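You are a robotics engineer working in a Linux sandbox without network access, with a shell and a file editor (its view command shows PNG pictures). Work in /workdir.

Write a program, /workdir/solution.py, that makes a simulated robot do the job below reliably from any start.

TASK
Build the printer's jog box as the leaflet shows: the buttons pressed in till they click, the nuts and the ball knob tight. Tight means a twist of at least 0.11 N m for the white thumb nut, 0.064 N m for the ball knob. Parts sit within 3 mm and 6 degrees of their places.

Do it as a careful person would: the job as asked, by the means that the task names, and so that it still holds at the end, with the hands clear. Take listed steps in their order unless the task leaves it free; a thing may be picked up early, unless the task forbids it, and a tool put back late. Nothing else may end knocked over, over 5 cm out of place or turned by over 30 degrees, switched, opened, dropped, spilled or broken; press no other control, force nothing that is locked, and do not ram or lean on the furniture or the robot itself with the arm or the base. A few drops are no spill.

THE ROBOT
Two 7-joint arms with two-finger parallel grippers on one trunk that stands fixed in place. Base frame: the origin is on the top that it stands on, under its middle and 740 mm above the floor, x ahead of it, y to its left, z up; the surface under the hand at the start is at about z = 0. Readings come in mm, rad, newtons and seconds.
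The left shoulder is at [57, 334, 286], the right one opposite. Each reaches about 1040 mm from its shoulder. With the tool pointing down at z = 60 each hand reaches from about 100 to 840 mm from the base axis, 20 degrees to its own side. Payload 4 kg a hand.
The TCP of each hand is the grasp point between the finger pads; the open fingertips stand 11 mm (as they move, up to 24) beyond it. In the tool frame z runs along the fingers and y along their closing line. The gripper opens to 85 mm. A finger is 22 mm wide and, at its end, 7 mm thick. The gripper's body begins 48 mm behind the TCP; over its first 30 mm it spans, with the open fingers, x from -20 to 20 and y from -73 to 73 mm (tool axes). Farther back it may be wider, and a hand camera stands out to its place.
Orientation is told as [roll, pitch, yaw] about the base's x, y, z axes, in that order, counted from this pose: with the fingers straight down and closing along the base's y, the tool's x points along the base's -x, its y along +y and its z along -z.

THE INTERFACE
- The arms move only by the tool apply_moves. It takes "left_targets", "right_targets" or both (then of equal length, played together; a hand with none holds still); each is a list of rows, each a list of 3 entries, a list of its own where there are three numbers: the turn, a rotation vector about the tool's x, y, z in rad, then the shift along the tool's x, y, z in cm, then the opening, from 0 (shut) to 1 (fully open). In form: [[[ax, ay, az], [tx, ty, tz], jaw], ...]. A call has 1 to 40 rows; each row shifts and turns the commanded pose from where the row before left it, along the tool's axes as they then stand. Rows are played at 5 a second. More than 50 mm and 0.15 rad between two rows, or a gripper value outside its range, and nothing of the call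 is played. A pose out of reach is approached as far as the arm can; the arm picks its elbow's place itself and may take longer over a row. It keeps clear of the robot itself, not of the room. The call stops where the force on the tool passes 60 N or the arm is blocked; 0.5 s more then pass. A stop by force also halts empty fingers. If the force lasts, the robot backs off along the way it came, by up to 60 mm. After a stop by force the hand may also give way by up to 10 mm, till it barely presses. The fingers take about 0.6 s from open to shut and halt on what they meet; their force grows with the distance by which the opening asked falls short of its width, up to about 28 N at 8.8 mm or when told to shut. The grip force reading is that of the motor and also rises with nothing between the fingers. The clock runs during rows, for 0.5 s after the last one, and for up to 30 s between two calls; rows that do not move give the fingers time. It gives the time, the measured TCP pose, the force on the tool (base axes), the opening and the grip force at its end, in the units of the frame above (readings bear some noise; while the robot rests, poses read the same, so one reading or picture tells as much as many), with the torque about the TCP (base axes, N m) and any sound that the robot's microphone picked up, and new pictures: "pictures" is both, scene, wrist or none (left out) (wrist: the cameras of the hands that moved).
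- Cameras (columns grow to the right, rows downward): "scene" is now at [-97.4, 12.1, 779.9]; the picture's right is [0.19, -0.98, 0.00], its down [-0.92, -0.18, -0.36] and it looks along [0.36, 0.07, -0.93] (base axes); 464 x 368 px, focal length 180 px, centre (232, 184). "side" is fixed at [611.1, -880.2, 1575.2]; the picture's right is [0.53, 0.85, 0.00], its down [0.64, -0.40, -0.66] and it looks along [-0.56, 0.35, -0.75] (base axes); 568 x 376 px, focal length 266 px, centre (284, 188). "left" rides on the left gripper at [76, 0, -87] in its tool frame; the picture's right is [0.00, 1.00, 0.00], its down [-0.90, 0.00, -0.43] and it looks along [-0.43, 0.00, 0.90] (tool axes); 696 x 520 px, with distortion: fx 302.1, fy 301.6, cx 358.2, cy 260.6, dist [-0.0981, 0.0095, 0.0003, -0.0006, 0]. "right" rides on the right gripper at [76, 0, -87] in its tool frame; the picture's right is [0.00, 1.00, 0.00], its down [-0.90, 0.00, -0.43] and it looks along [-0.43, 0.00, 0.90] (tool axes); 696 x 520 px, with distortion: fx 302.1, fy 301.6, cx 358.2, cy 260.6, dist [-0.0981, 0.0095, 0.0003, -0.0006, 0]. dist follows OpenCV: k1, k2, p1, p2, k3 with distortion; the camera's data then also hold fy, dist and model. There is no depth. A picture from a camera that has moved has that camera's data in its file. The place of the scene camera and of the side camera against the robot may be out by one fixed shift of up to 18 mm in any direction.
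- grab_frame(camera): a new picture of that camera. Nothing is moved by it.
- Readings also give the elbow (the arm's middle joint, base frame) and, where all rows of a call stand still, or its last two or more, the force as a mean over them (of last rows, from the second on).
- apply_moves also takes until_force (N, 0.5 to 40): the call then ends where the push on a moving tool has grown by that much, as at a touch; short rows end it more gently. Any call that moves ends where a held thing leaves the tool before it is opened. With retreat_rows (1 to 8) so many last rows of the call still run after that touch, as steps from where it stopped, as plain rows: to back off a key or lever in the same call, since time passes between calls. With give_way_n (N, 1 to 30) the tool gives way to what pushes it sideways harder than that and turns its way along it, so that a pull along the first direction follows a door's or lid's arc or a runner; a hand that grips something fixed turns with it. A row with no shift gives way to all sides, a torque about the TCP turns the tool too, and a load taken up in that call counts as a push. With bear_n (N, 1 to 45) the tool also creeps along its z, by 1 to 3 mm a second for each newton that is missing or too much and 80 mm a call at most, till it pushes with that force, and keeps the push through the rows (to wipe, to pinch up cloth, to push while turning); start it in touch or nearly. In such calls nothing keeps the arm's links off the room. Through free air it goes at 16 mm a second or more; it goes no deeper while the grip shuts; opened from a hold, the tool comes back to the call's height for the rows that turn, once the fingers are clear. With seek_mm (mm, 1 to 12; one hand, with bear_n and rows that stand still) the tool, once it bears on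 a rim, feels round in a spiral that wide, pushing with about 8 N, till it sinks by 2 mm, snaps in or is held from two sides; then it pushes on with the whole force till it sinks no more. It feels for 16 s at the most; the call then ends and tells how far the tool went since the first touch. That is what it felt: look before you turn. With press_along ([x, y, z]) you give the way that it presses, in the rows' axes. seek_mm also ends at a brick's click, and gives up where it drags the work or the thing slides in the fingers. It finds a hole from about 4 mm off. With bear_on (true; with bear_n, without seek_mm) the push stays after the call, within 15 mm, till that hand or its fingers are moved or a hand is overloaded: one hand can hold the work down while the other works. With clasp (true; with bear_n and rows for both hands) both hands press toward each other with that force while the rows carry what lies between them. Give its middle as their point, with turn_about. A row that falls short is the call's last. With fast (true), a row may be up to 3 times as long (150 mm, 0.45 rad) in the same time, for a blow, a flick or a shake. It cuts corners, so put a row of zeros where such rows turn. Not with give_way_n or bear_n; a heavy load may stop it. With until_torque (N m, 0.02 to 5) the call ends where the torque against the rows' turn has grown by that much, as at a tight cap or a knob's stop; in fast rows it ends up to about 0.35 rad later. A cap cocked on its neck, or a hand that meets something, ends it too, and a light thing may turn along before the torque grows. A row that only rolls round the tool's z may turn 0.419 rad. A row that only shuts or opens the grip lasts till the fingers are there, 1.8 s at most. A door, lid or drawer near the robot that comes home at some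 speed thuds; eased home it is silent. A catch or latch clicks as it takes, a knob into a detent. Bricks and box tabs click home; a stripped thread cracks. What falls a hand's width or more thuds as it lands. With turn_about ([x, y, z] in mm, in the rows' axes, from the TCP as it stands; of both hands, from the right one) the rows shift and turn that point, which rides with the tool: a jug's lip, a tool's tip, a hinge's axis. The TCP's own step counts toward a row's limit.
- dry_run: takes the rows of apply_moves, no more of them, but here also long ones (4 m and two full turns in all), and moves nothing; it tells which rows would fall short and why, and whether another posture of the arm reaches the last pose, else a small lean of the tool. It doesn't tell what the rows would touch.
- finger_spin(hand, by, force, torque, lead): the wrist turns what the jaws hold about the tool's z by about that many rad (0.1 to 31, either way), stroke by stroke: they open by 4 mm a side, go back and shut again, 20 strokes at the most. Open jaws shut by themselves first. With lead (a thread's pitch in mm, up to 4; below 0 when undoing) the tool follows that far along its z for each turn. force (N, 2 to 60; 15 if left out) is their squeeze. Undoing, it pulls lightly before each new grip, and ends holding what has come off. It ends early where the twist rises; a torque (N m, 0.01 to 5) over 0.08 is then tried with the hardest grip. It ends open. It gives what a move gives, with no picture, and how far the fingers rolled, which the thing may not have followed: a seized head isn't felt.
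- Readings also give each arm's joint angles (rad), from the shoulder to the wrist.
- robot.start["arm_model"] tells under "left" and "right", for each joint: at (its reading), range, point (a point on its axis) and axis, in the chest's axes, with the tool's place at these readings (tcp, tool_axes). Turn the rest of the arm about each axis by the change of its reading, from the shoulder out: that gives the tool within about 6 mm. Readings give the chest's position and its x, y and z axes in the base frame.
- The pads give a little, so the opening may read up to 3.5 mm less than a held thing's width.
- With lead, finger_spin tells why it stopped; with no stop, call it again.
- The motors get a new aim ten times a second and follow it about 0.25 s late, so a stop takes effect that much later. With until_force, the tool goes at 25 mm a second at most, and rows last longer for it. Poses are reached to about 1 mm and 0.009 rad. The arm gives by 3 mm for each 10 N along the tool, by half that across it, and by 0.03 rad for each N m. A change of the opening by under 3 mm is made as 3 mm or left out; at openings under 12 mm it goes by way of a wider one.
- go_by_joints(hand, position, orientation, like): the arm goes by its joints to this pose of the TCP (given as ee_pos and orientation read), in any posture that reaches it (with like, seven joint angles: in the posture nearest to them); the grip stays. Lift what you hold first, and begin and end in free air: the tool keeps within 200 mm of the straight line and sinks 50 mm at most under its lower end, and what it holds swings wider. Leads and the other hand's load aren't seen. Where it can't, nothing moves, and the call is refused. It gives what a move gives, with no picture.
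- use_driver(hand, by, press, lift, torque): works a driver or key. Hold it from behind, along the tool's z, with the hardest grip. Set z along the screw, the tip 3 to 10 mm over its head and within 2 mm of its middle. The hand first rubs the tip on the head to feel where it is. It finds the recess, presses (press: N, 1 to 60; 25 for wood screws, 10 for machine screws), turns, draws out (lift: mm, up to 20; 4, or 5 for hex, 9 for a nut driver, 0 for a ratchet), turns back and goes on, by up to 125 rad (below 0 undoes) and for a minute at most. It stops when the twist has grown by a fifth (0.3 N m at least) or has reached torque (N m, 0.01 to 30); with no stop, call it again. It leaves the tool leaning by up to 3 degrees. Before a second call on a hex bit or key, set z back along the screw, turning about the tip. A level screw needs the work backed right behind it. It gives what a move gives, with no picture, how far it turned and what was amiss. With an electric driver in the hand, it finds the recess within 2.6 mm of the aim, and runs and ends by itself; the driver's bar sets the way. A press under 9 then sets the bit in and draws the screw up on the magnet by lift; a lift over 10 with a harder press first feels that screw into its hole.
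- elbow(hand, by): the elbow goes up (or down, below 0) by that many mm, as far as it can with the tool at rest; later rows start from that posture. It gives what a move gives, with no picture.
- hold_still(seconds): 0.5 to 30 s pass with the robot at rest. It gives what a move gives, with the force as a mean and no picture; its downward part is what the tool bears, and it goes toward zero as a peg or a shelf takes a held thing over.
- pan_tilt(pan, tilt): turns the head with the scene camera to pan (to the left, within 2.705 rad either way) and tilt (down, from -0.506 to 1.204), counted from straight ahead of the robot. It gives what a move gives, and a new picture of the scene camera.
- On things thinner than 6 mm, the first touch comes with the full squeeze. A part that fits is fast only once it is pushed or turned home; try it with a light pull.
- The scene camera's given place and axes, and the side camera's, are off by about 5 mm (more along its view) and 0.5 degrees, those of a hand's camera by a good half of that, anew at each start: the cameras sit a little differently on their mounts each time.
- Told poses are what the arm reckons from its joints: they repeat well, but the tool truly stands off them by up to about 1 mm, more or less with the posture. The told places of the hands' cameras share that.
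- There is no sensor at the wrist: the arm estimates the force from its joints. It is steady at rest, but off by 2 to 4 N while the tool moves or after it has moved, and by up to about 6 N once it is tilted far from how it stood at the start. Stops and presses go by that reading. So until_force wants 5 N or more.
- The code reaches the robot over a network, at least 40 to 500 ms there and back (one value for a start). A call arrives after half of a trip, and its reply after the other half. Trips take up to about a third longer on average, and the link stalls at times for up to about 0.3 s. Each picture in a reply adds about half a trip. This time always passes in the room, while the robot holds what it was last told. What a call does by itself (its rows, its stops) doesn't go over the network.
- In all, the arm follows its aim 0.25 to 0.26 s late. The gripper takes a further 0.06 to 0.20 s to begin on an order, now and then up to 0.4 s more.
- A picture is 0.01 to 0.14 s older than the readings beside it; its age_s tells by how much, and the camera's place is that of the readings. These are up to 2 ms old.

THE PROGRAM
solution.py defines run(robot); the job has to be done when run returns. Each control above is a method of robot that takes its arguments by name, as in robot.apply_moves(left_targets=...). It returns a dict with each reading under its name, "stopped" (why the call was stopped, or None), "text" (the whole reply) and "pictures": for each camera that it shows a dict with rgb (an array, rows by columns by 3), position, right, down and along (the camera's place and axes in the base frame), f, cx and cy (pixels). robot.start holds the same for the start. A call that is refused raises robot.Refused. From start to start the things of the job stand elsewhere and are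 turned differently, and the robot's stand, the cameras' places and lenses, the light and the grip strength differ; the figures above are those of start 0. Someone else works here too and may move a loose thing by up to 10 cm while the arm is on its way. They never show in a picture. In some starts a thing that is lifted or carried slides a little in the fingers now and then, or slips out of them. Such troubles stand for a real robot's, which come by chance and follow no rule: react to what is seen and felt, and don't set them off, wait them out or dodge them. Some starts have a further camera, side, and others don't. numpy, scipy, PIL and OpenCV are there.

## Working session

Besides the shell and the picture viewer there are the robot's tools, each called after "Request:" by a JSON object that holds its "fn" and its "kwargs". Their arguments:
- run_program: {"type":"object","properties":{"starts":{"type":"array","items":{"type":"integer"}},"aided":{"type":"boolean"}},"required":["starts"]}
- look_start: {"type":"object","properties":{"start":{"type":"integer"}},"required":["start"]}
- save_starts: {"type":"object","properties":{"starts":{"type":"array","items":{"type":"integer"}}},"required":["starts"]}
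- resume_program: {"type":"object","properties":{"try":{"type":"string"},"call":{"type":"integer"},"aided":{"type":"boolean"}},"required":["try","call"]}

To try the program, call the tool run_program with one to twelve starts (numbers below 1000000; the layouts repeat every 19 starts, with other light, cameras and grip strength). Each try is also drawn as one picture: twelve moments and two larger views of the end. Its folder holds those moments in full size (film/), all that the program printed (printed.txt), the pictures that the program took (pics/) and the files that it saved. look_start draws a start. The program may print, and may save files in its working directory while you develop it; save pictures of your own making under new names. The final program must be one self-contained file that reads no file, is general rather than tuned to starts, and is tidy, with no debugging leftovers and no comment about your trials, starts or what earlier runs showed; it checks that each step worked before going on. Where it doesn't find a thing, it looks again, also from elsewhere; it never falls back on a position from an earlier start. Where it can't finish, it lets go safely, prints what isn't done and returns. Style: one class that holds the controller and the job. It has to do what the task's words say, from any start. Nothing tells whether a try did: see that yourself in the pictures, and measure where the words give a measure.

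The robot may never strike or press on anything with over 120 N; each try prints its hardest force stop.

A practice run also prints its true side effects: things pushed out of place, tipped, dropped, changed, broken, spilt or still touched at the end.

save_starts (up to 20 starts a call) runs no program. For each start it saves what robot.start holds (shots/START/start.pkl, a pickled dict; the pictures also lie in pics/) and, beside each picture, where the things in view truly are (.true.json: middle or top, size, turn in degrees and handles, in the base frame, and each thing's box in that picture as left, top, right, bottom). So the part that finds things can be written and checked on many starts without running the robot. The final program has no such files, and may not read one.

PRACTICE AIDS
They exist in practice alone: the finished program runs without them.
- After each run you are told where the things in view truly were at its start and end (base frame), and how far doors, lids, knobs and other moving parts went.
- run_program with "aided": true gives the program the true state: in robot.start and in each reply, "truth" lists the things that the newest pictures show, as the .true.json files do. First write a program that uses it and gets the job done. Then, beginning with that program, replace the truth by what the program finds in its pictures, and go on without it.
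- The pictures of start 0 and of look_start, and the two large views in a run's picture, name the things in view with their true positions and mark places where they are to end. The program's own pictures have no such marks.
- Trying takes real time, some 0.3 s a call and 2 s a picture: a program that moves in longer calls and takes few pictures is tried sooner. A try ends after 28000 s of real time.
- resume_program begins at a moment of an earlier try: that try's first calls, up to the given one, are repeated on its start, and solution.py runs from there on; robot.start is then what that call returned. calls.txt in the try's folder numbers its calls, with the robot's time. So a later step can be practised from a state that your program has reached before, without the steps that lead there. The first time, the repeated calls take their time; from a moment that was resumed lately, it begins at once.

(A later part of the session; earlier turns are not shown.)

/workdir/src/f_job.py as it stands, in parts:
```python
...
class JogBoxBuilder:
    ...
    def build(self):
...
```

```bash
        how = KINDS[part.kind]
        if how.torque:
            self.screw(part)
        for _ in range(2):
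            proud, clicked = self.press(part)
            if abs(proud) < 2 and (clicked or how.force < 20):
                return
        if not -2 < proud < 0.8:
            raise RuntimeError(f'it stands {proud:.1f} mm off its seat')

    def do_step(self, kind, x, y):
        done = len(self.fitted)
        for _ in range(6):
            try:
                part = self.fetch(kind, x, y)
                self.insert(part, x, y)
                return self.fasten(part)
            except RuntimeError as setback:
                print(f'{kind}: {setback}')
                self.loose, self.fitted = self.loose + self.fitted[done:], self.fitted[:done]
                self.let_go()
        raise RuntimeError(f'the {kind} could not be fitted')

    def build(self):
        try:
            self.take_stock()
            for step in STEPS:
                self.do_step(*step)
        except RuntimeError as setback:
            print(f'Stopped, as {setback}. Not fitted:', ', '.join(kind for kind, _, _ in STEPS[len(self.fitted):]))
        try:
            self.park()
        except RuntimeError as setback:
            print(f'The hand is not parked: {setback}')


def run(robot):
    JogBoxBuilder(robot).build()
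E
cat > dev/hook.py <<'E'


# ================================================================ DEV HOOKS
import pickle, time, traceback, base64, zlib, os
NAMES={'ball knob':'ball','battery block':'battery','black push button':'black button','dust collar':'collar','green push button':'green button','jog box case':'case','joystick unit':'joystick','radio module':'radio','stop button':'stop button','white push button':'white button','white thumb nut':'nut','yellow push button':'yellow button','button panel':'panel','jog box leaflet':'leaflet','jog box parts board':'board'}
LOG=open('log.txt','w')
def r1(a,n=1): return np.round(np.asarray(a,float),n).tolist()
def slim(t):
    return t and {k:v for k,v in vars(t).items() if k not in('body','views')}
class Dev(JogBoxBuilder):
    def __init__(s,robot):
        s.n=OPTS.get('n0',0); s.truth={}; s.depth=0; s.t0=time.time(); s.last_truth=[]
        super().__init__(robot)
    def say(s,*a):
        print('%4d %6.1f %4.0f %s '%(s.n,s.readings['t'],time.time()-s.t0,s.hand[0])+' '*s.depth+' '.join(str(x) for x in a),file=LOG,flush=True)
    def state(s):
        return dict(hand=s.hand,opening=dict(s.opening),mounts=dict(s.mounts),gains=dict(s.gains),blanks=list(s.blanks),n=s.n,
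            board=slim(s.board),leaflet=slim(s.leaflet),case=slim(s.case),loose=[slim(t) for t in s.loose],fitted=[slim(t) for t in s.fitted],
            held=next((i for i,t in enumerate(s.loose) if t is s.held),None),readings={k:v for k,v in s.readings.items() if k not in('pictures','arm_model')})
    def restore(s,d):
        mk=lambda t:t and Record(body=s.shapes[t['kind']],**t)
        for k in('hand','opening','mounts','gains','blanks','n'): setattr(s,k,d[k])
        for k in('board','leaflet','case'): setattr(s,k,mk(d[k]))
        s.loose=[mk(t) for t in d['loose']]; s.fitted=[mk(t) for t in d['fitted']]; s.held=None if d['held'] is None else s.loose[d['held']]
        s.readings=d['readings']
    def call(s,control,**k):
        s.n+=1
        r=super().call(control,**k)
        if r.get('truth'): s.last_truth=r['truth']
        if control=='dry_run' and 'short' in r['text']: s.say('DRY',r['text'][:200].replace('\n',' | '))
        if control=='finger_spin': s.say('spin',{a:b for a,b in r.items() if not a.startswith(('left','right','chest','head','text','pictures','truth'))},r[s.hand+'_ee_pos'],r[s.hand+'_orientation'])
        if control=='apply_moves':
            o={a:b for a,b in k.items() if 'targets' not in a}
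            ex=[l for l in r['text'].split('\n') if l.startswith(('heard','the '))]
            if o or r['stopped'] or ex or OPTS.get('verbose'): s.say('mv',len(k[s.hand+'_targets']),o,r[s.hand+'_ee_pos'],r[s.hand+'_orientation'],'F',r[s.hand+'_ft_force'],'w',r[s.hand+'_grip_width'],(r['stopped'] or '')[:75],*ex)
        return r
    def look(s):
        v=super().look(); v.n=s.n
        pickle.dump(dict(n=s.n,hand=v.hand,tool=v.tool,width=v.width,truth=s.last_truth,state=s.state()),open('v%04d.pkl'%s.n,'wb'))
        return v
    def true(s,t,pose=None):
        pose=t.pose if pose is None else pose
        c=carry(pose,t.body.middle); me='%s %s tilt %.0f yaw %.1f low %.1f'%(t.kind,r1(c),np.degrees(tilt(pose)),np.degrees(heading(pose[:3,0])),carry(pose,t.body.corners)[:,2].min())
        T=[x for x in s.last_truth if NAMES.get(x['name'])==t.kind]
        if not T: return me
        x=min(T,key=lambda x:norm(c[:2]-x['centre'][:2]))
        return me+' | TRUE d%s tilt %s yaw %s z%s'%(r1(c-x['centre']),x.get('tilt'),x['yaw']+90,x['foot_top_z'])
    def settle(s,goal,points=np.zeros((1,3))):
        n=s.n; super().settle(goal,points); s.say('settle',s.n-n,r1(carry(s.tool(),points)-carry(goal,points),2))
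    def take_stock(s):
        super().take_stock()
        for h in SIDES: s.say('mount',h,r1(s.mounts[h][:3],2),r1(s.mounts[h][3:]*1e3))
    def list_parts(s,views):
        super().list_parts(views)
        for t in s.things(): s.say(' list',s.true(t))
    def examine(s,part):
        ok=super().examine(part); s.say('examined',ok,s.true(part),'like %.2f'%likeness(part.body,part.pose,part.views) if hasattr(part,'views') else ''); return ok
    def grasp(s,part,grip):
        s.say('grasp lean %.0f'%np.degrees(lean(part.pose@grip)),'rel %.0f'%np.degrees(lean(grip)),'open',s.opening[s.hand],'q',s.readings[s.hand+'_joint angles'],'pred %.2f'%posture(s.hand,s.tool())[0])
        try: super().grasp(part,grip)
        finally: s.say('grasped',s.true(part),'w',s.width())
    def sight_case(s,**k):
        g=s.held and invert(s.held.grip); c0=s.case.pose
        c=super().sight_case(**k)
        s.say('case',r1(c[:3,3],2),'moved',r1((c-c0)[:2,3],2),s.true(s.case).split('yaw',1)[1])
        if s.held: s.say('held',s.true(s.held,s.held_pose()),'slid',r1((invert(s.held.grip)-g)[:3,3],2),r1(turn_between(g,invert(s.held.grip))*1e3,0))
        return c
    def press(s,part):
        r=super().press(part); s.say('press',part.kind,r1(r[0]),r[1]); return r
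    def screw(s,part):
        super().screw(part)
    def do_step(s,kind,x,y):
        pickle.dump(s.state(),open('step%02d.pkl'%len(s.fitted),'wb'))
        s.say('==== STEP',len(s.fitted),kind)
        super().do_step(kind,x,y)
    def let_go(s):
        s.say('SETBACK',traceback.format_exc().strip().split('\n')[-1]); super().let_go()
    def stand_up(s,part):
        s.say('stand_up',part.kind); super().stand_up(part)

def run(robot):
    d=Dev(robot)
    try:
        if 'state' in OPTS: d.restore(pickle.loads(zlib.decompress(base64.b64decode(OPTS['state']))))
        else: d.take_stock()
        if OPTS.get('mode')=='tidy':
            for part in list(d.loose):
                try:
                    if d.examine(part) and part.kind!='panel' and (tilt(part.pose)>1e-3 or min(norm((part.pose[:3,3]-shoulder(h))[:2]) for h in SIDES)<150):
                        d.stand_up(part); d.examine(part)
                except RuntimeError as e: print(part.kind,e); d.let_go()
        else:
            for step in STEPS[len(d.fitted):OPTS.get('until',99)]: d.do_step(*step)
        d.park()
    except Exception:
        d.say(traceback.format_exc()); print(traceback.format_exc()[-600:])
    d.say('END')
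E
cat > dev/build.py <<'E'
"""build.py final | build.py key=value ... (dev build); state=path embeds a step state"""
import sys,glob,base64,zlib,pickle
src=''.join(open(f).read() for f in sorted(glob.glob('/workdir/src/[a-z]_*.py')))
if sys.argv[1:]!=['final']:
    O={}
    for a in sys.argv[1:]:
        k,v=a.split('=')
        if k=='state':
            b=open(v,'rb').read(); print('resume at call',pickle.loads(b)['n']); v=base64.b64encode(zlib.compress(b)).decode()
        elif v.lstrip('-').isdigit(): v=int(v)
        O[k]=v
    src+='\nOPTS=%r\n'%O+open('/workdir/dev/hook.py').read()
compile(src,'solution.py','exec'); open('/workdir/solution.py','w').write(src); print(len(src.splitlines()),'lines')
E
sed -i 's/\[a-e\]_/[a-f]_/' dev/vis.py
cat > /tmp/t.py <<'E'
import sys; sys.path.insert(0,'/workdir/dev')
from vis import *
class R: start=pickle.load(open('/workdir/shots/0/start.pkl','rb'))
J=JogBoxBuilder(R)
for s in [int(a) for a in sys.argv[1:]]:
    P,ms=pickle.load(open(f'/tmp/big{s}.pkl','rb'))
    vs=sum([load_views([f'/workdir/runs/007_start{s}/s{k}{h}.pkl' for k in range(4)],ms[h]) for h in 'lr'],[])
    T=list({(t['name'],tuple(t['centre'])):t for v in vs for t in v.truth if t['name'] in N}.values())
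    J.board=J.case=None; J.loose=[]; t0=time.time()
    J.survey=lambda st:vs; J.use=lambda h:0; J.calibrate=lambda h:J.mounts.__setitem__(h,ms[h[0]])
    for v in vs: v.hand={'l':'left','r':'right'}[v.hand[0]]
    J.mounts=dict.fromkeys(SIDES,np.zeros(6)); J.take_stock(); out=[]
    for t in J.things():
        c=carry(t.pose,t.body.middle); x=min([x for x in T if N[x['name']]==t.kind],key=lambda x:norm(c[:2]-x['centre'][:2]))
        out.append('%s %s %.0f/%d'%(t.kind[:7],np.round(c[:2]-x['centre'][:2]).astype(int),np.degrees(tilt(t.pose)),x['tilt']))
    print(s,len(out),round(time.time()-t0),'; '.join(out))
E
python /tmp/t.py 2 3 4 5 6 7 8
```

```text
2 17 16 board [0 0] 0/0; leaflet [-7  0] 0/0; case [-2 -1] 0/0; panel [5 1] 0/0; joystic [-1  0] 1/0; ball [0 0] 11/0; yellow  [0 0] 2/0; stop bu [-1  0] 2/0; green b [-1  0] 2/0; collar [ 0 -1] 16/0; radio [-1  1] 10/10; black b [-1  0] 8/0; nut [0 0] 1/0; black b [ 0 -1] 2/0; nut [ 0 -1] 3/0; white b [-1  0] 7/0; battery [-1  1] 21/0
3 17 15 board [0 1] 0/0; leaflet [-6 -2] 0/0; case [0 3] 0/0; panel [-1  2] 0/0; green b [-1  1] 2/0; stop bu [-2 -1] 2/0; ball [1 1] 24/0; collar [1 1] 10/0; radio [-1  2] 22/26; battery [-2  2] 18/14; black b [1 1] 1/0; black b [-1  1] 2/0; white b [-1  0] 13/0; nut [1 2] 0/2; yellow  [0 2] 2/0; nut [0 2] 93/90; joystic [-2 -4] 9/0
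4 17 16 board [0 2] 0/0; leaflet [-4  1] 0/0; case [2 0] 0/0; panel [-2  2] 0/0; joystic [0 1] 1/0; stop bu [0 1] 1/0; ball [0 1] 17/0; yellow  [0 1] 0/0; collar [0 2] 6/0; green b [0 1] 1/0; black b [-1  1] 84/84; black b [0 1] 1/0; white b [-1  1] 1/0; nut [-1  1] 8/2; nut [0 2] 3/0; radio [1 2] 4/19; battery [-2  0] 27/0
5 17 15 board [ 0 -2] 0/0; leaflet [ 1 -8] 0/0; case [ 1 -3] 0/0; panel [ 1 -3] 0/0; joystic [0 0] 12/13; ball [ 0 -3] 21/0; stop bu [0 0] 3/0; nut [ 0 -1] 1/0; radio [0 0] 1/0; green b [ 0 -1] 2/0; yellow  [ 0 -2] 1/0; collar [ 0 -2] 8/0; black b [-1 -1] 1/0; white b [ 0 -1] 1/0; nut [ 1 -1] 2/0; black b [-1 -1] 0/0; battery [4 3] 17/10
6 17 16 board [1 0] 0/0; leaflet [-4  1] 0/0; case [1 1] 0/0; panel [-3  0] 0/0; joystic [0 0] 2/0; stop bu [0 1] 1/0; ball [2 0] 20/0; collar [ 2 -1] 22/20; yellow  [ 0 -1] 6/0; battery [1 0] 6/0; nut [2 1] 2/0; nut [1 1] 5/0; green b [0 0] 24/84; black b [1 0] 4/0; white b [0 0] 1/0; black b [1 1] 3/0; radio [4 0] 17/0
7 17 16 board [-3  1] 0/0; leaflet [-1 -1] 0/0; case [ 2 -2] 0/0; panel [0 2] 0/0; joystic [0 0] 0/0; ball [-1  0] 27/0; collar [-1  1] 24/22; yellow  [-1  1] 1/0; stop bu [0 0] 1/0; green b [0 1] 87/84; radio [0 1] 2/0; black b [0 0] 1/0; white b [-1  0] 0/0; nut [-2  1] 7/2; black b [0 0] 2/0; nut [1 1] 89/90; battery [-2  0] 15/0
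8 17 15 board [1 0] 0/0; leaflet [ 3 -2] 0/0; case [1 3] 0/0; panel [2 1] 0/0; joystic [0 0] 0/0; collar [ 2 -1] 30/31; ball [ 1 -1] 18/0; stop bu [1 0] 1/0; black b [-1  1] 2/0; black b [-1  2] 88/84; green b [1 1] 1/0; radio [0 0] 1/0; white b [0 1] 1/0; nut [-1  0] 1/0; yellow  [1 1] 1/0; nut [0 0] 9/0; battery [ 0 -2] 14/0
```

```bash
cd /workdir; ls src dev/hook.py dev/build.py
python dev/build.py mode=tidy
```

```text
dev/build.py
dev/hook.py

src:
a_geometry.py
b_parts.py
c_fitting.py
d_finding.py
e_planning.py
f_job.py
1514 lines
```

Request:
{"fn": "run_program", "kwargs": {"starts": [3,7,12,6], "aided": true}}

```text
start 3: the program ran to its end; ended at 791 s after 422 calls; force stops 0; side effects: none; picture: runs/008_start3/film.png
truly, at the start (base frame, mm): joystick unit middle [196.0, 180.0, 47.0], turned 3.0 degrees; battery block middle [171.0, 267.0, 12.0], turned -160.0 degrees; radio module middle [257.0, 377.0, 12.0], turned 88.0 degrees; button panel middle [407.0, 250.0, 33.0], turned -90.0 degrees; dust collar middle [480.0, -391.0, 6.0], turned -84.0 degrees; white thumb nut middle [483.0, -195.0, 15.0], turned 11.0 degrees; white thumb nut middle [499.0, 46.0, 12.0], turned 91.0 degrees; ball knob middle [501.0, -272.0, 15.0], turned -119.0 degrees; white push button middle [290.0, -204.0, 22.0], turned 167.0 degrees; green push button middle [133.0, -229.0, 14.0], turned 93.0 degrees; yellow push button middle [361.0, -204.0, 22.0], turned -147.0 degrees; black push button middle [286.0, -358.0, 22.0], turned 29.0 degrees; black push button middle [204.0, -210.0, 22.0], turned 179.0 degrees; stop button middle [103.0, -144.0, 20.0], turned 49.0 degrees; jog box leaflet middle [624.0, -12.0, 133.0], turned -91.0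 degrees; jog box case middle [340.0, 0.0, 36.0], turned -90.0 degrees
truly, at the end (base frame, mm): joystick unit middle [196.0, 180.0, 47.0], turned 3.0 degrees; battery block middle [231.0, 264.0, 17.0], turned -150.0 degrees; radio module middle [274.0, 197.0, 15.0], turned 1.0 degrees; button panel middle [407.0, 250.0, 33.0], turned -90.0 degrees; dust collar middle [449.0, -332.0, 14.0], turned -51.0 degrees; white thumb nut middle [483.0, -195.0, 15.0], turned 11.0 degrees; ball knob middle [448.0, -267.0, 24.0], turned -165.0 degrees; white push button middle [293.0, -176.0, 22.0], turned 163.0 degrees; green push button middle [250.0, -263.0, 22.0], turned -50.0 degrees; yellow push button middle [383.0, -176.0, 22.0], turned -143.0 degrees; black push button middle [361.0, -265.0, 22.0], turned 66.0 degrees; black push button middle [227.0, -200.0, 22.0], turned 145.0 degrees; stop button middle [229.0, -134.0, 28.0], turned 91.0 degrees; yellow cloth middle [310.0, -631.0, 21.0], its own corners [[252.0, -695.0, 1.0], [227.0, -628.0, 1.0], [382.0, -640.0, 1.0], [358.0, -745.0, 2.0]], 24% lying open; purple filament reel middle [625.0, -712.0, 99.0], turned -40.0 degrees; yellow filament reel middle [630.0, -720.0, 33.0], turned -90.0 degrees
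nut there is no way to take hold of the part

start 7: the program ran to its end; ended at 537 s after 308 calls; force stops 0; side effects: none; picture: runs/008_start7/film.png
truly, at the start (base frame, mm): joystick unit middle [202.0, 329.0, 47.0], turned -165.0 degrees; battery block middle [40.0, 244.0, 9.0], turned -17.0 degrees; radio module middle [218.0, 459.0, 7.0], turned -177.0 degrees; button panel middle [357.0, 300.0, 33.0], turned -90.0 degrees; dust collar middle [443.0, -252.0, 11.0], turned 101.0 degrees; white thumb nut middle [432.0, -154.0, 15.0], turned 9.0 degrees; white thumb nut middle [445.0, 163.0, 12.0], turned -82.0 degrees; ball knob middle [345.0, -298.0, 23.0], turned 33.0 degrees; white push button middle [298.0, -101.0, 22.0], turned -28.0 degrees; green push button middle [158.0, -338.0, 13.0], turned 5.0 degrees; yellow push button middle [251.0, -332.0, 14.0], turned -70.0 degrees; black push button middle [57.0, -242.0, 14.0], turned 165.0 degrees; black push button middle [174.0, -214.0, 22.0], turned 0.0 degrees; stop button middle [164.0, -119.0, 28.0], turned -100.0 degrees; jog box leaflet middle [573.0, 23.0, 133.0], turned -89.0 degrees; jog box case middle [290.0, 50.0, 36.0], turned -90.0 degrees
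truly, at the end (base frame, mm): joystick unit middle [202.0, 272.0, 47.0], turned -150.0 degrees; battery block middle [40.0, 244.0, 9.0], turned -17.0 degrees; radio module middle [179.0, 184.0, 15.0], turned 60.0 degrees; button panel middle [357.0, 300.0, 33.0], turned -90.0 degrees; dust collar middle [443.0, -252.0, 11.0], turned 102.0 degrees; ball knob middle [355.0, -193.0, 25.0], turned 15.0 degrees; white push button middle [310.0, -125.0, 22.0], turned -73.0 degrees; green push button middle [158.0, -338.0, 13.0], turned 5.0 degrees; yellow push button middle [221.0, -279.0, 22.0], turned -13.0 degrees; black push button middle [57.0, -242.0, 14.0], turned 165.0 degrees; black push button middle [177.0, -212.0, 22.0], turned -1.0 degrees; stop button middle [234.0, -178.0, 28.0], turned -107.0 degrees; yellow cloth middle [259.0, -581.0, 21.0], its own corners [[202.0, -645.0, 1.0], [177.0, -578.0, 1.0], [332.0, -590.0, 1.0], [308.0, -695.0, 2.0]], 24% lying open; purple filament reel middle [575.0, -662.0, 99.0], turned -40.0 degrees; yellow filament reel middle [580.0, -670.0, 33.0], turned -90.0 degrees; jog box case middle [290.0, 50.0, 36.0], turned -90.0 degrees
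green button there is no way to take hold of the part
stop button the part is no longer there
collar there is no way to take hold of the part
black button there is no way to take hold of the part
nut there is no way to take hold of the part
battery there is no way for the arm
Traceback (most recent call last):
  File "solution.py", line 1511, in run
    d.park()
    ~~~~~~^^
  File "solution.py", line 947, in park
    self.travel_to_best(frame((330, 560 * SIDES[self.hand], 260), downward(YAWS)))
    ~~~~~~~~~~~~~~~~~~~^^^^^^^^^^^^^^^^^^^^^^^^^^^^^^^^^^^^^^^^^^^^^^^^^^^^^^^^^^^
  File "solution.py", line 975, in travel_to_best
    raise RuntimeError('there is no way for the arm')
RuntimeError: there is no way for the arm

start 12: the program ran to its end; ended at 538 s after 336 calls; force stops 0; side effects: none; picture: runs/008_start12/film.png
truly, at the start (base frame, mm): joystick unit middle [248.0, 266.0, 47.0], turned 107.0 degrees; battery block middle [176.0, 274.0, 13.0], turned 116.0 degrees; radio module middle [220.0, 381.0, 12.0], turned 104.0 degrees; button panel middle [407.0, 250.0, 33.0], turned -90.0 degrees; dust collar middle [509.0, -424.0, 6.0], turned -50.0 degrees; white thumb nut middle [469.0, -132.0, 15.0], turned -107.0 degrees; white thumb nut middle [492.0, 52.0, 11.0], turned 79.0 degrees; ball knob middle [445.0, -336.0, 23.0], turned 164.0 degrees; white push button middle [367.0, -267.0, 22.0], turned 155.0 degrees; green push button middle [166.0, -192.0, 13.0], turned 88.0 degrees; yellow push button middle [329.0, -422.0, 14.0], turned 131.0 degrees; black push button middle [275.0, -166.0, 22.0], turned 14.0 degrees; black push button middle [245.0, -361.0, 22.0], turned -40.0 degrees; stop button middle [162.0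, -311.0, 14.0], turned 76.0 degrees; jog box case middle [340.0, 0.0, 36.0], turned -90.0 degrees; jog box leaflet middle [628.0, 12.0, 133.0], turned -92.0 degrees
truly, at the end (base frame, mm): joystick unit middle [248.0, 266.0, 47.0], turned 107.0 degrees; battery block middle [253.0, 178.0, 17.0], turned 60.0 degrees; radio module middle [220.0, 381.0, 12.0], turned 102.0 degrees; button panel middle [407.0, 250.0, 33.0], turned -90.0 degrees; dust collar middle [396.0, -226.0, 14.0], turned -113.0 degrees; white thumb nut middle [469.0, -132.0, 15.0], turned -107.0 degrees; ball knob middle [455.0, -333.0, 23.0], turned 125.0 degrees; white push button middle [295.0, -240.0, 22.0], turned 88.0 degrees; green push button middle [166.0, -192.0, 13.0], turned 88.0 degrees; yellow push button middle [450.0, -241.0, 22.0], turned 111.0 degrees; black push button middle [252.0, -173.0, 22.0], turned 39.0 degrees; black push button middle [245.0, -361.0, 22.0], turned -40.0 degrees; stop button middle [162.0, -311.0, 14.0], turned 76.0 degrees; yellow cloth middle [310.0, -631.0, 21.0], its own corners [[252.0, -695.0, 1.0], [227.0, -628.0, 1.0], [382.0, -640.0, 1.0], [358.0, -745.0, 2.0]], 24% lying open; purple filament reel middle [625.0, -712.0, 99.0], turned -40.0 degrees; yellow filament reel middle [630.0, -720.0, 33.0], turned -90.0 degrees
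green button there is no way to take hold of the part
stop button there is no way to take hold of the part
collar there is no way for the arm

start 6: the program ran to its end; ended at 514 s after 328 calls; force stops 0; side effects: none; picture: runs/008_start6/film.png
truly, at the start (base frame, mm): joystick unit middle [117.0, 182.0, 39.0], turned -3.0 degrees; battery block middle [222.0, 231.0, 17.0], turned 25.0 degrees; radio module middle [201.0, 299.0, 15.0], turned -146.0 degrees; button panel middle [407.0, 250.0, 33.0], turned -90.0 degrees; dust collar middle [494.0, -335.0, 11.0], turned 157.0 degrees; white thumb nut middle [455.0, -115.0, 15.0], turned 3.0 degrees; white thumb nut middle [453.0, -188.0, 15.0], turned 27.0 degrees; ball knob middle [389.0, -279.0, 23.0], turned -98.0 degrees; white push button middle [101.0, -163.0, 14.0], turned -85.0 degrees; green push button middle [170.0, -282.0, 13.0], turned 83.0 degrees; yellow push button middle [278.0, -328.0, 22.0], turned -121.0 degrees; black push button middle [306.0, -261.0, 22.0], turned -15.0 degrees; black push button middle [368.0, -198.0, 22.0], turned 33.0 degrees; stop button middle [208.0, -141.0, 28.0], turned 170.0 degrees; jog box leaflet middle [612.0, 52.0, 133.0], turned -93.0 degrees; jog box case middle [340.0, 0.0, 36.0], turned -90.0 degrees
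truly, at the end (base frame, mm): joystick unit middle [117.0, 182.0, 39.0], turned -3.0 degrees; battery block middle [222.0, 231.0, 17.0], turned 25.0 degrees; radio module middle [253.0, 157.0, 15.0], turned -60.0 degrees; button panel middle [407.0, 250.0, 33.0], turned -90.0 degrees; dust collar middle [380.0, -250.0, 14.0], turned 161.0 degrees; white thumb nut middle [453.0, -188.0, 15.0], turned 27.0 degrees; ball knob middle [421.0, -262.0, 24.0], turned -96.0 degrees; white push button middle [230.0, -218.0, 22.0], turned -168.0 degrees; green push button middle [170.0, -282.0, 13.0], turned 83.0 degrees; yellow push button middle [295.0, -174.0, 22.0], turned -168.0 degrees; black push button middle [295.0, -241.0, 22.0], turned -12.0 degrees; black push button middle [384.0, -176.0, 22.0], turned 5.0 degrees; stop button middle [208.0, -141.0, 28.0], turned 171.0 degrees; yellow cloth middle [309.0, -631.0, 21.0], its own corners [[252.0, -695.0, 1.0], [227.0, -628.0, 1.0], [382.0, -640.0, 1.0], [358.0, -745.0, 2.0]], 24% lying open; purple filament reel middle [625.0, -712.0, 99.0], turned -40.0 degrees; yellow filament reel middle [630.0, -720.0, 33.0], turned -90.0 degrees
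collar there is no way for the arm
nut the part is no longer there
green button there is no way to take hold of the part
```

```bash
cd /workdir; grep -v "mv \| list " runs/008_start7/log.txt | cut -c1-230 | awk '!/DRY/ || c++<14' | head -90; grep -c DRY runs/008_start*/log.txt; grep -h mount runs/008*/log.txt
```

```text
  54   90.9  147 l mount left [2.75, -0.32, -2.3] [1.0, 2.2, 0.6]
  54   90.9  147 l mount right [0.96, 0.24, -7.14] [-4.6, 0.4, 0.7]
  60  111.9  172 l examined False panel [358.3, 297.7, 17.5] tilt 1 yaw 0.4 low 3.9 | TRUE d[1.3, -2.3, -15.5] tilt 0 yaw 0.0 z[20.0, 45.0] like 0.22
  66  121.6  187 l examined True joystick [201.3, 329.4, 47.0] tilt 0 yaw -78.0 low 8.0 | TRUE d[-0.7, 0.4, 0.0] tilt 0 yaw -75.0 z[8.0, 86.0] like 0.34
  66  121.6  187 l stand_up joystick
  68  126.9  192 l grasp lean 30 rel 30 open 56 q [-0.864, 0.885, -1.131, 2.211, 0.6, 1.124, -0.939] pred -0.05
  70  129.3  197 l settle 1 [[0.1, -0.2, -0.28]]
  73  134.3  205 l grasped joystick [201.0, 329.2, 47.0] tilt 0 yaw -74.8 low 8.0 | TRUE d[-0.0, 0.2, -14.0] tilt 0 yaw -75.0 z[22.0, 100.0] w 41.9
  84  152.0  233 l examined True joystick [201.1, 272.0, 47.0] tilt 0 yaw -149.7 low 8.0 | TRUE d[-0.9, -0.0, 0.0] tilt 0 yaw -60.0 z[8.0, 86.0] like 0.40
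  92  164.4  252 r examined True ball [345.8, -297.1, 24.8] tilt 85 yaw 124.5 low 8.0 | TRUE d[0.8, 0.9, 1.8] tilt 0 yaw 123.0 z[8.0, 39.0] like 0.66
  92  164.4  252 r stand_up ball
  94  170.8  259 r grasp lean 45 rel 40 open 47.6 q [-0.209, 1.005, -0.389, 1.511, 0.155, 1.452, -0.323] pred -0.07
 101  178.4  270 r settle 6 [[0.5, -0.98, 0.62]]
 104  183.4  279 r grasped ball [345.8, -297.3, 24.2] tilt 84 yaw -4.2 low 7.3 | TRUE d[0.8, -1.3, -13.8] tilt 1 yaw 123.0 z[23.0, 54.0] w 33.5
 115  204.7  308 r examined True ball [354.6, -192.5, 26.9] tilt 33 yaw 22.5 low 9.2 | TRUE d[-0.4, 0.5, 2.9] tilt 81 yaw 108.0 z[-1.0, 50.0] like 0.63
 121  213.1  322 r examined True green button [157.6, -337.2, 15.2] tilt 98 yaw 86.8 low 0.1 | TRUE d[-0.4, 0.8, 2.2] tilt 84 yaw 95.0 z[-6.0, 33.0] like 0.34
 121  213.1  322 r stand_up green button
 121  213.1  322 r SETBACK RuntimeError: there is no way to take hold of the part
 129  225.7  340 r examined True stop button [164.2, -118.6, 28.9] tilt 1 yaw 172.3 low 8.5 | TRUE d[0.2, 0.4, 0.9] tilt 0 yaw -10.0 z[8.0, 49.0] like 0.58
 129  225.7  340 r stand_up stop button
 131  232.3  348 r grasp lean 10 rel 10 open 44.8 q [0.572, 0.466, -0.555, 2.306, 0.269, 0.607, -0.845] pred -0.44
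 132  232.3  350 r grasped stop button [164.2, -118.6, 28.9] tilt 1 yaw 102.5 low 8.5 | TRUE d[-69.8, 59.4, 0.9] tilt 0 yaw -17.0 z[8.0, 49.0] w 45.3
 132  232.3  350 r SETBACK RuntimeError: the part is no longer there
 140  244.8  368 r examined True collar [441.2, -252.6, 6.3] tilt 179 yaw -167.8 low 0.1 | TRUE d[-1.8, -0.6, -4.7] tilt 22 yaw 191.0 z[-1.0, 24.0] like 0.42
 140  244.8  368 r stand_up collar
 140  244.8  369 r SETBACK RuntimeError: there is no way to take hold of the part
 148  259.3  390 r examined True white button [297.7, -101.1, 23.7] tilt 0 yaw 69.1 low 9.4 | TRUE d[-0.3, -0.1, 1.7] tilt 0 yaw 62.0 z[8.0, 37.0] like 0.43
 148  259.3  390 r stand_up white button
 150  265.4  397 r grasp lean 0 rel 0 open 42 q [0.279, 0.567, -0.658, 2.196, 0.648, 0.578, -0.37] pred 0.29
 153  268.7  402 r settle 2 [[0.12, 0.2, -0.24]]
 156  273.1  408 r grasped white button [297.6, -101.0, 23.6] tilt 1 yaw 75.0 low 9.2 | TRUE d[-0.4, 0.0, -13.4] tilt 0 yaw 62.0 z[23.0, 52.0] w 27.9
 176  304.1  456 r examined True white button [309.9, -125.4, 23.9] tilt 0 yaw 63.1 low 9.6 | TRUE d[-0.1, -0.4, 1.9] tilt 0 yaw 17.0 z[8.0, 37.0] like 0.40
 182  318.4  479 r examined True black button [57.8, -242.7, 16.6] tilt 1 yaw -126.5 low 2.2 | TRUE d[0.8, -0.7, 2.6] tilt 0 yaw 255.0 z[0.0, 29.0] like 0.58
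 182  318.4  479 r stand_up black button
 182  318.4  482 r SETBACK RuntimeError: there is no way to take hold of the part
 190  334.6  504 r examined True black button [174.4, -214.1, 24.5] tilt 0 yaw 146.0 low 10.2 | TRUE d[0.4, -0.1, 2.5] tilt 0 yaw 90.0 z[8.0, 37.0] like 0.58
 190  334.6  504 r stand_up black button
 192  342.1  513 r grasp lean 20 rel 20 open 42 q [0.265, 0.597, -0.717, 2.347, 0.485, 0.757, -0.581] pred 0.00
 195  345.3  518 r settle 2 [[0.06, -0.23, -0.03]]
 198  350.0  525 r grasped black button [173.9, -213.8, 24.0] tilt 0 yaw 1.5 low 9.7 | TRUE d[-0.1, 0.2, -14.0] tilt 0 yaw 90.0 z[24.0, 52.0] w 27.9
 209  368.1  555 r examined True black button [176.8, -212.0, 23.7] tilt 0 yaw 150.2 low 9.4 | TRUE d[-0.2, -0.0, 1.7] tilt 0 yaw 89.0 z[8.0, 37.0] like 0.59
 224  393.5  594 r examined True nut [431.8, -153.4, 15.1] tilt 0 yaw 122.4 low 8.0 | TRUE d[-0.2, 0.6, 0.1] tilt 2 yaw 99.0 z[8.0, 22.0] like 0.26
 230  404.4  609 r examined True yellow button [250.9, -331.6, 16.3] tilt 1 yaw 64.7 low 1.9 | TRUE d[-0.1, 0.4, 2.3] tilt 0 yaw 20.0 z[0.0, 29.0] like 0.58
 230  404.4  609 r stand_up yellow button
 232  410.5  615 r grasp lean 21 rel 20 open 42 q [-0.653, 0.564, -0.463, 2.33, 0.101, 0.614, -0.635] pred -0.29
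 235  413.6  620 r settle 2 [[-0.15, -0.05, 0.01]]
 238  418.6  628 r grasped yellow button [251.0, -331.5, 16.3] tilt 1 yaw -28.3 low 1.9 | TRUE d[-1.0, 0.5, -12.7] tilt 1 yaw 19.0 z[14.0, 44.0] w 27.6
 249  438.9  657 r examined True yellow button [221.0, -278.8, 23.7] tilt 1 yaw 58.1 low 9.4 | TRUE d[0.0, 0.2, 1.7] tilt 0 yaw 77.0 z[8.0, 37.0] like 0.63
 257  455.8  677 l examined True radio [218.4, 459.5, 8.6] tilt 1 yaw 93.1 low 1.0 | TRUE d[0.4, 0.5, 1.6] tilt 0 yaw -87.0 z[0.0, 14.0] like 0.45
 257  455.8  677 l stand_up radio
 259  464.6  685 l grasp lean 20 rel 20 open 40 q [-1.676, 0.759, -0.909, 2.337, 0.555, 0.639, -1.283] pred -0.35
 261  466.8  689 l settle 1 [[0.02, -0.2, 0.41]]
 264  471.2  695 l grasped radio [217.8, 460.0, 7.9] tilt 1 yaw 92.9 low 0.3 | TRUE d[0.8, 1.0, -14.1] tilt 0 yaw -87.0 z[15.0, 29.0] w 26.0
 275  494.7  735 l examined True radio [178.3, 183.5, 16.7] tilt 2 yaw 149.9 low 8.8 | TRUE d[-0.7, -0.5, 1.7] tilt 0 yaw 150.0 z[8.0, 22.0] like 0.50
 281  506.1  753 l examined True nut [446.2, 163.8, 14.0] tilt 89 yaw -68.3 low 2.2 | TRUE d[1.2, 0.8, 2.0] tilt 90 yaw 8.0 z[-1.0, 25.0] like 0.34
 281  506.1  753 l stand_up nut
 281  506.1  753 l SETBACK RuntimeError: there is no way to take hold of the part
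 287  516.5  766 l DRY left hand would fall short: row 5, 6 (row 5: joint 4 at its end (1 is at the shoulder); short by 27.0 mm and 0.14 rad; another posture of the arm reaches the last pose)
 290  522.9  774 l examined True battery [38.5, 245.0, 8.5] tilt 0 yaw 73.7 low -0.1 | TRUE d[-1.5, 1.0, -0.5] tilt 0 yaw 73.0 z[0.0, 17.0] like 0.36
 290  522.9  774 l stand_up battery
 290  522.9  777 l SETBACK RuntimeError: there is no way for the arm
 293  529.7  784 l DRY left hand would fall short: row 4, 5, 6, 9, 10, 11, 12, 13, 14, 15 (row 4: joint 1, 7 at its end (1 is at the shoulder); short by 26.0 mm and 0.279 rad; another posture of the arm reaches the last pos
 294  529.7  785 l DRY left hand would fall short: row 16, 17, 18, 19, 20, 21, 22, 23 (row 16: joint 4 at its end (1 is at the shoulder); short by 17.0 mm and 0.0 rad; another posture of the arm reaches the last pose)
 295  529.7  786 l DRY left hand would fall short: row 4, 5, 6, 7, 8, 9, 10, 11, 12, 13, 14, 15, 16 (row 4: joint 1, 7 at its end (1 is at the shoulder); short by 9.0 mm and 0.157 rad; another posture of the arm reaches the
 296  529.7  788 l DRY left hand would fall short: row 15, 16, 17, 18, 19, 20, 21, 22 (row 15: joint 4 at its end (1 is at the shoulder); short by 17.0 mm and 0.0 rad; another posture of the arm reaches the last pose)
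 297  529.7  788 l DRY left hand would fall short: row 14, 15, 16, 17, 18, 19, 20, 21 (row 14: joint 4 at its end (1 is at the shoulder); short by 7.0 mm and 0.0 rad; another posture of the arm reaches the last pose)
 298  529.7  789 l DRY left hand would fall short: row 13, 14, 15, 16, 17, 18, 19, 20 (row 13: joint 4 at its end (1 is at the shoulder); short by 17.0 mm and 0.0 rad; another posture of the arm reaches the last pose)
 299  529.7  791 l DRY left hand would fall short: row 13, 14, 15, 16, 17, 18, 19, 20 (row 13: joint 4 at its end (1 is at the shoulder); short by 17.0 mm and 0.0 rad; another posture of the arm reaches the last pose)
 300  529.7  792 l DRY left hand would fall short: row 13, 14, 15, 16, 17, 18, 19, 20 (row 13: joint 4 at its end (1 is at the shoulder); short by 8.0 mm and 0.0 rad; another posture of the arm reaches the last pose)
 301  529.7  793 l DRY left hand would fall short: row 4, 5, 6, 9, 10, 11, 12, 13, 14, 15 (row 4: joint 1, 7 at its end (1 is at the shoulder); short by 26.0 mm and 0.279 rad; another posture of the arm reaches the last pos
 302  529.7  794 l DRY left hand would fall short: row 16, 17, 18, 19, 20, 21, 22, 23 (row 16: joint 4 at its end (1 is at the shoulder); short by 17.0 mm and 0.0 rad; another posture of the arm reaches the last pose)
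 303  529.7  795 l DRY left hand would fall short: row 4, 5, 6, 7, 8, 9, 10, 11, 12, 13, 14, 15, 16 (row 4: joint 1, 7 at its end (1 is at the shoulder); short by 9.0 mm and 0.157 rad; another posture of the arm reaches the
 304  529.7  796 l DRY left hand would fall short: row 15, 16, 17, 18, 19, 20, 21, 22 (row 15: joint 4 at its end (1 is at the shoulder); short by 17.0 mm and 0.0 rad; another posture of the arm reaches the last pose)
 305  529.7  797 l DRY left hand would fall short: row 14, 15, 16, 17, 18, 19, 20, 21 (row 14: joint 4 at its end (1 is at the shoulder); short by 7.0 mm and 0.0 rad; another posture of the arm reaches the last pose)
 308  529.7  801 l Traceback (most recent call last):
  File "solution.py", line 1511, in run
    d.park()
    ~~~~~~^^
  File "solution.py", line 947, in park
    self.travel_to_best(frame((330, 560 * SIDES[self.hand], 260), downward(YAWS)))
    ~~~~~~~~~~~~~~~~~~~^^^^^^^^^^^^^^^^^^^^^^^^^^^^^^^^^^^^^^^^^^^^^^^^^^^^^^^^^^^
  File "solution.py", line 975, in travel_to_best
    raise RuntimeError('there is no way for the arm')
RuntimeError: there is no way for the arm

 308  529.7  801 l END
runs/008_start12/log.txt:0
runs/008_start3/log.txt:0
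runs/008_start6/log.txt:0
runs/008_start7/log.txt:17
  54   79.5  140 l mount left [0.85, 0.21, -4.05] [-2.0, -1.1, -0.7]
  54   79.5  140 l mount right [0.21, 3.24, -3.17] [-3.0, 0.9, 0.5]
  54   98.6  154 l mount left [1.33, 1.63, -0.37] [-1.7, 1.3, 0.1]
  54   98.6  154 l mount right [1.38, 0.56, 0.94] [1.6, -0.6, -0.1]
  54   77.8  134 l mount left [2.9, 1.19, -9.78] [-0.0, -3.7, -2.6]
  54   77.8  134 l mount right [0.73, 1.64, -1.79] [-1.8, 0.4, 0.2]
  54   90.9  147 l mount left [2.75, -0.32, -2.3] [1.0, 2.2, 0.6]
  54   90.9  147 l mount right [0.96, 0.24, -7.14] [-4.6, 0.4, 0.7]
```

```bash
cd /workdir; ls runs/008_start7/pics | head -6; ls runs/008_start7/v*.pkl | head -20 | tr '\n' ' '; head -8 runs/008_start7/calls.txt; for s in 3 12 6; do echo; grep "examined\|SETB" runs/008_start$s/log.txt | cut -c1-170 | sed 's/yaw [-0-9.]* //g' | awk '{$2="";$3="";print}'; done
```

```text
000_left.json
000_left.png
000_right.json
000_right.png
000_scene.json
000_scene.png
runs/008_start7/v0005.pkl runs/008_start7/v0008.pkl runs/008_start7/v0011.pkl runs/008_start7/v0014.pkl runs/008_start7/v0019.pkl runs/008_start7/v0022.pkl runs/008_start7/v0025.pkl runs/008_start7/v0028.pkl runs/008_start7/v0031.pkl runs/008_start7/v0034.pkl runs/008_start7/v0037.pkl runs/008_start7/v0040.pkl runs/008_start7/v0045.pkl runs/008_start7/v0048.pkl runs/008_start7/v0051.pkl runs/008_start7/v0054.pkl runs/008_start7/v0057.pkl runs/008_start7/v0060.pkl runs/008_start7/v0063.pkl runs/008_start7/v0066.pkl 1 1.6 s dry_run
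2 5.8 s apply_moves
3 6.2 s dry_run
4 8.6 s apply_moves
5 8.9 s grab_frame
6 9.4 s dry_run
7 12.6 s apply_moves
8 12.9 s grab_frame

60   l examined True panel [405.8, 251.7, 34.2] tilt 0 low 21.2 | TRUE d[-1.2, 1.7, 1.2] tilt 0 z[20.0, 45.0] like 0.59
66   l examined True joystick [196.0, 181.6, 47.0] tilt 0 low 8.0 | TRUE d[0.0, 1.6, 0.0] tilt 0 z[8.0, 86.0] like 0.29
72   l examined True stop button [102.8, -143.7, 20.9] tilt 2 low 0.3 | TRUE d[-0.2, 0.3, 0.9] tilt 0 z[0.0, 41.0] like 0.44
91   l examined True stop button [228.3, -133.2, 28.2] tilt 0 low 8.0 | TRUE d[-0.7, 0.8, 0.2] tilt 0 z[8.0, 49.0] like 0.50
99   r examined True green button [132.9, -227.3, 17.2] tilt 3 low 2.3 | TRUE d[-0.1, 1.7, 3.2] tilt 0 z[0.0, 29.0] like 0.47
121   r examined True green button [250.5, -261.0, 24.8] tilt 1 low 10.4 | TRUE d[0.5, 2.0, 2.8] tilt 0 z[8.0, 37.0] like 0.50
129   l examined True battery [170.0, 269.1, 13.2] tilt 13 low 0.7 | TRUE d[-0.0, 2.1, 1.2] tilt 14 z[0.0, 25.0] like 0.39
154   l examined True battery [229.3, 265.3, 16.5] tilt 0 low 8.0 | TRUE d[-1.7, 1.3, -0.5] tilt 0 z[8.0, 25.0] like 0.31
169   l examined True radio [255.4, 378.6, 11.4] tilt 18 low -0.2 | TRUE d[-1.6, 1.6, -0.6] tilt 26 z[0.0, 24.0] like 0.24
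192   l examined True radio [273.3, 197.7, 17.5] tilt 2 low 9.5 | TRUE d[-0.7, 0.7, 2.5] tilt 0 z[8.0, 22.0] like 0.46
200   r examined True ball [501.7, -269.8, 18.1] tilt 41 low 0.6 | TRUE d[0.7, 2.2, 3.1] tilt 0 z[0.0, 31.0] like 0.41
222   r examined True ball [449.2, -266.3, 26.7] tilt 93 low 10.0 | TRUE d[2.2, -0.3, 2.7] tilt 48 z[-3.0, 52.0] like 0.37
228   r examined True collar [481.3, -389.9, 8.2] tilt 5 low 0.7 | TRUE d[1.3, 1.1, 2.2] tilt 0 z[0.0, 12.0] like 0.44
251   r examined True collar [451.1, -333.0, 12.1] tilt 179 low 6.0 | TRUE d[2.1, -1.0, -1.9] tilt 0 z[8.0, 20.0] like 0.48
266   r examined True nut [499.3, 47.4, 13.6] tilt 86 low 1.7 | TRUE d[0.3, 1.4, 1.6] tilt 90 z[-3.0, 26.0] like 0.21
266   r SETBACK RuntimeError: there is no way to take hold of the part
274   r examined True black button [202.0, -207.0, 24.2] tilt 0 low 10.0 | TRUE d[-2.0, 3.0, 2.2] tilt 0 z[8.0, 37.0] like 0.41
292   r examined True black button [225.5, -198.4, 24.5] tilt 2 low 9.9 | TRUE d[-1.5, 1.6, 2.5] tilt 0 z[8.0, 37.0] like 0.52
307   r examined False nut [481.9, -194.6, 17.2] tilt 8 low 9.0 | TRUE d[-1.1, 0.4, 2.2] tilt 2 z[8.0, 22.0]
313   r examined True black button [287.0, -357.3, 24.6] tilt 0 low 10.3 | TRUE d[1.0, 0.7, 2.6] tilt 0 z[8.0, 37.0] like 0.44
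335   r examined True black button [361.6, -264.5, 22.2] tilt 0 low 8.0 | TRUE d[0.6, 0.5, 0.2] tilt 0 z[8.0, 37.0] like 0.36
350   r examined True white button [289.1, -202.6, 24.7] tilt 0 low 10.3 | TRUE d[-0.9, 1.4, 2.7] tilt 0 z[8.0, 37.0] like 0.22
382   r examined False white button [293.5, -175.7, 24.8] tilt 1 low 10.5 | TRUE d[0.5, 0.3, 2.8] tilt 0 z[8.0, 37.0] like 0.00
388   r examined True yellow button [361.0, -201.6, 26.5] tilt 0 low 12.2 | TRUE d[-0.0, 2.4, 4.5] tilt 0 z[8.0, 37.0] like 0.35
420   r examined True yellow button [383.0, -175.9, 23.4] tilt 0 low 9.1 | TRUE d[-0.0, 0.1, 1.4] tilt 0 z[8.0, 37.0] like 0.35

60   l examined True panel [406.7, 251.1, 33.2] tilt 0 low 20.3 | TRUE d[-0.3, 1.1, 0.2] tilt 0 z[20.0, 45.0] like 0.65
66   l examined True joystick [247.6, 267.0, 47.0] tilt 0 low 8.0 | TRUE d[-0.4, 1.0, 0.0] tilt 0 z[8.0, 86.0] like 0.38
74   r examined True ball [446.5, -335.4, 25.4] tilt 23 low 7.7 | TRUE d[1.5, 0.6, 2.4] tilt 0 z[8.0, 39.0] like 0.64
96   r examined True ball [454.0, -331.7, 24.3] tilt 71 low 7.2 | TRUE d[-1.0, 1.3, 1.3] tilt 0 z[8.0, 39.0] like 0.69
111   r examined True green button [165.6, -191.6, 13.5] tilt 86 low -0.2 | TRUE d[-0.4, 0.4, 0.5] tilt 84 z[-5.0, 31.0] like 0.51
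113   l SETBACK RuntimeError: there is no way to take hold of the part
123   r examined True yellow button [329.1, -422.2, 15.6] tilt 1 low 1.1 | TRUE d[0.1, -0.2, 1.6] tilt 0 z[0.0, 29.0] like 0.50
141   r examined True yellow button [449.9, -240.1, 23.6] tilt 0 low 9.2 | TRUE d[-0.1, 0.9, 1.6] tilt 0 z[8.0, 37.0] like 0.48
147   r examined True stop button [163.1, -310.3, 14.5] tilt 84 low 0.0 | TRUE d[1.1, 0.7, 0.5] tilt 83 z[-9.0, 37.0] like 0.52
147   r SETBACK RuntimeError: there is no way to take hold of the part
155   r examined True black button [245.8, -361.3, 22.2] tilt 0 low 8.0 | TRUE d[0.8, -0.3, 0.2] tilt 0 z[8.0, 37.0] like 0.40
161   r examined True collar [509.5, -423.7, 7.5] tilt 0 low 1.4 | TRUE d[0.5, 0.3, 1.5] tilt 0 z[0.0, 12.0] like 0.71
177   r SETBACK RuntimeError: there is no way for the arm
192   r examined True white button [368.0, -265.9, 23.6] tilt 2 low 9.0 | TRUE d[1.0, 1.1, 1.6] tilt 0 z[8.0, 37.0] like 0.41
215   r examined True white button [296.5, -239.8, 22.2] tilt 0 low 8.0 | TRUE d[1.5, 0.2, 0.2] tilt 0 z[8.0, 37.0] like 0.30
232   l examined False radio [218.6, 380.7, 11.8] tilt 11 low 0.9 | TRUE d[-1.4, -0.3, -0.2] tilt 17 z[0.0, 24.0] like 0.27
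247   l examined True nut [469.6, -131.1, 15.1] tilt 0 low 8.0 | TRUE d[0.6, 0.9, 0.1] tilt 0 z[8.0, 22.0] like 0.29
253   l examined True black button [275.5, -165.6, 23.3] tilt 2 low 8.6 | TRUE d[0.5, 0.4, 1.3] tilt 0 z[8.0, 37.0] like 0.45
276   l examined True black button [252.7, -172.6, 22.2] tilt 0 low 8.0 | TRUE d[0.7, 0.4, 0.2] tilt 0 z[8.0, 37.0] like 0.46
282   l examined True battery [176.4, 275.0, 13.4] tilt 10 low 1.2 | TRUE d[0.4, 1.0, 0.4] tilt 10 z[0.0, 27.0] like 0.36
305   r examined True battery [253.5, 179.1, 16.5] tilt 0 low 8.0 | TRUE d[0.5, 1.1, -0.5] tilt 0 z[8.0, 25.0] like 0.43
311   r examined True nut [493.0, 52.4, 12.4] tilt 44 low 1.4 | TRUE d[1.0, 0.4, 1.4] tilt 42 z[-4.0, 26.0] like 0.39
334   r examined True nut [450.6, 91.4, 15.1] tilt 0 low 8.0 | TRUE d[0.6, 1.4, 0.1] tilt 0 z[8.0, 22.0] like 0.38

60   l examined True panel [411.3, 250.4, 18.3] tilt 1 low 3.1 | TRUE d[4.3, 0.4, -14.7] tilt 0 z[20.0, 45.0] like 0.26
66   l examined True joystick [116.7, 181.2, 39.0] tilt 0 low -0.0 | TRUE d[-0.3, -0.8, 0.0] tilt 0 z[0.0, 78.0] like 0.39
74   r examined True ball [390.0, -279.5, 25.0] tilt 28 low 7.3 | TRUE d[1.0, -0.5, 2.0] tilt 0 z[8.0, 39.0] like 0.55
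97   r examined True ball [421.0, -261.2, 25.8] tilt 37 low 8.2 | TRUE d[0.0, 0.8, 1.8] tilt 48 z[-3.0, 52.0] like 0.65
103   r examined True stop button [207.7, -141.3, 28.3] tilt 0 low 8.0 | TRUE d[-0.3, -0.3, 0.3] tilt 0 z[8.0, 49.0] like 0.49
109   r examined True collar [494.8, -335.0, 11.7] tilt 19 low 0.8 | TRUE d[0.8, -0.0, 0.7] tilt 20 z[-2.0, 24.0] like 0.62
122   r SETBACK RuntimeError: there is no way for the arm
137   r examined True yellow button [278.4, -328.2, 23.4] tilt 0 low 9.1 | TRUE d[0.4, -0.2, 1.4] tilt 0 z[8.0, 37.0] like 0.48
168   r examined True yellow button [295.8, -174.3, 23.3] tilt 1 low 8.9 | TRUE d[0.8, -0.3, 1.3] tilt 0 z[8.0, 37.0] like 0.39
176   l examined True radio [201.2, 299.1, 15.2] tilt 0 low 8.0 | TRUE d[0.2, 0.1, 0.2] tilt 0 z[8.0, 22.0] like 0.47
199   l examined True radio [254.0, 156.1, 15.3] tilt 0 low 8.0 | TRUE d[1.0, -0.9, 0.3] tilt 0 z[8.0, 22.0] like 0.42
207   r examined True nut [453.5, -188.1, 15.1] tilt 0 low 8.0 | TRUE d[0.5, -0.1, 0.1] tilt 0 z[8.0, 22.0] like 0.29
213   r examined True black button [306.3, -261.2, 23.3] tilt 1 low 8.8 | TRUE d[0.3, -0.2, 1.3] tilt 0 z[8.0, 37.0] like 0.50
231   r examined True black button [294.9, -241.7, 23.3] tilt 2 low 8.7 | TRUE d[-0.1, -0.7, 1.3] tilt 0 z[8.0, 37.0] like 0.48
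237   r examined True nut [455.5, -114.4, 16.3] tilt 6 low 8.5 | TRUE d[0.5, 0.6, 1.3] tilt 0 z[8.0, 22.0] like 0.35
240   r SETBACK RuntimeError: the part is no longer there
248   r examined True black button [368.4, -198.2, 23.3] tilt 1 low 8.8 | TRUE d[0.4, -0.2, 1.3] tilt 0 z[8.0, 37.0] like 0.46
271   r examined True black button [384.6, -175.7, 23.4] tilt 1 low 8.9 | TRUE d[0.6, 0.3, 1.4] tilt 0 z[8.0, 37.0] like 0.51
279   l examined True battery [222.3, 229.6, 16.5] tilt 0 low 8.0 | TRUE d[0.3, -1.4, -0.5] tilt 0 z[8.0, 25.0] like 0.39
287   r examined True green button [170.9, -281.6, 14.3] tilt 87 low 0.5 | TRUE d[0.9, 0.4, 1.3] tilt 84 z[-8.0, 34.0] like 0.41
287   r SETBACK RuntimeError: there is no way to take hold of the part
304   r examined True white button [101.5, -162.8, 15.3] tilt 2 low 0.7 | TRUE d[0.5, 0.2, 1.3] tilt 0 z[0.0, 29.0] like 0.34
326   r examined True white button [230.7, -218.0, 23.5] tilt 1 low 9.1 | TRUE d[0.7, -0.0, 1.5] tilt 0 z[8.0, 37.0] like 0.40
```

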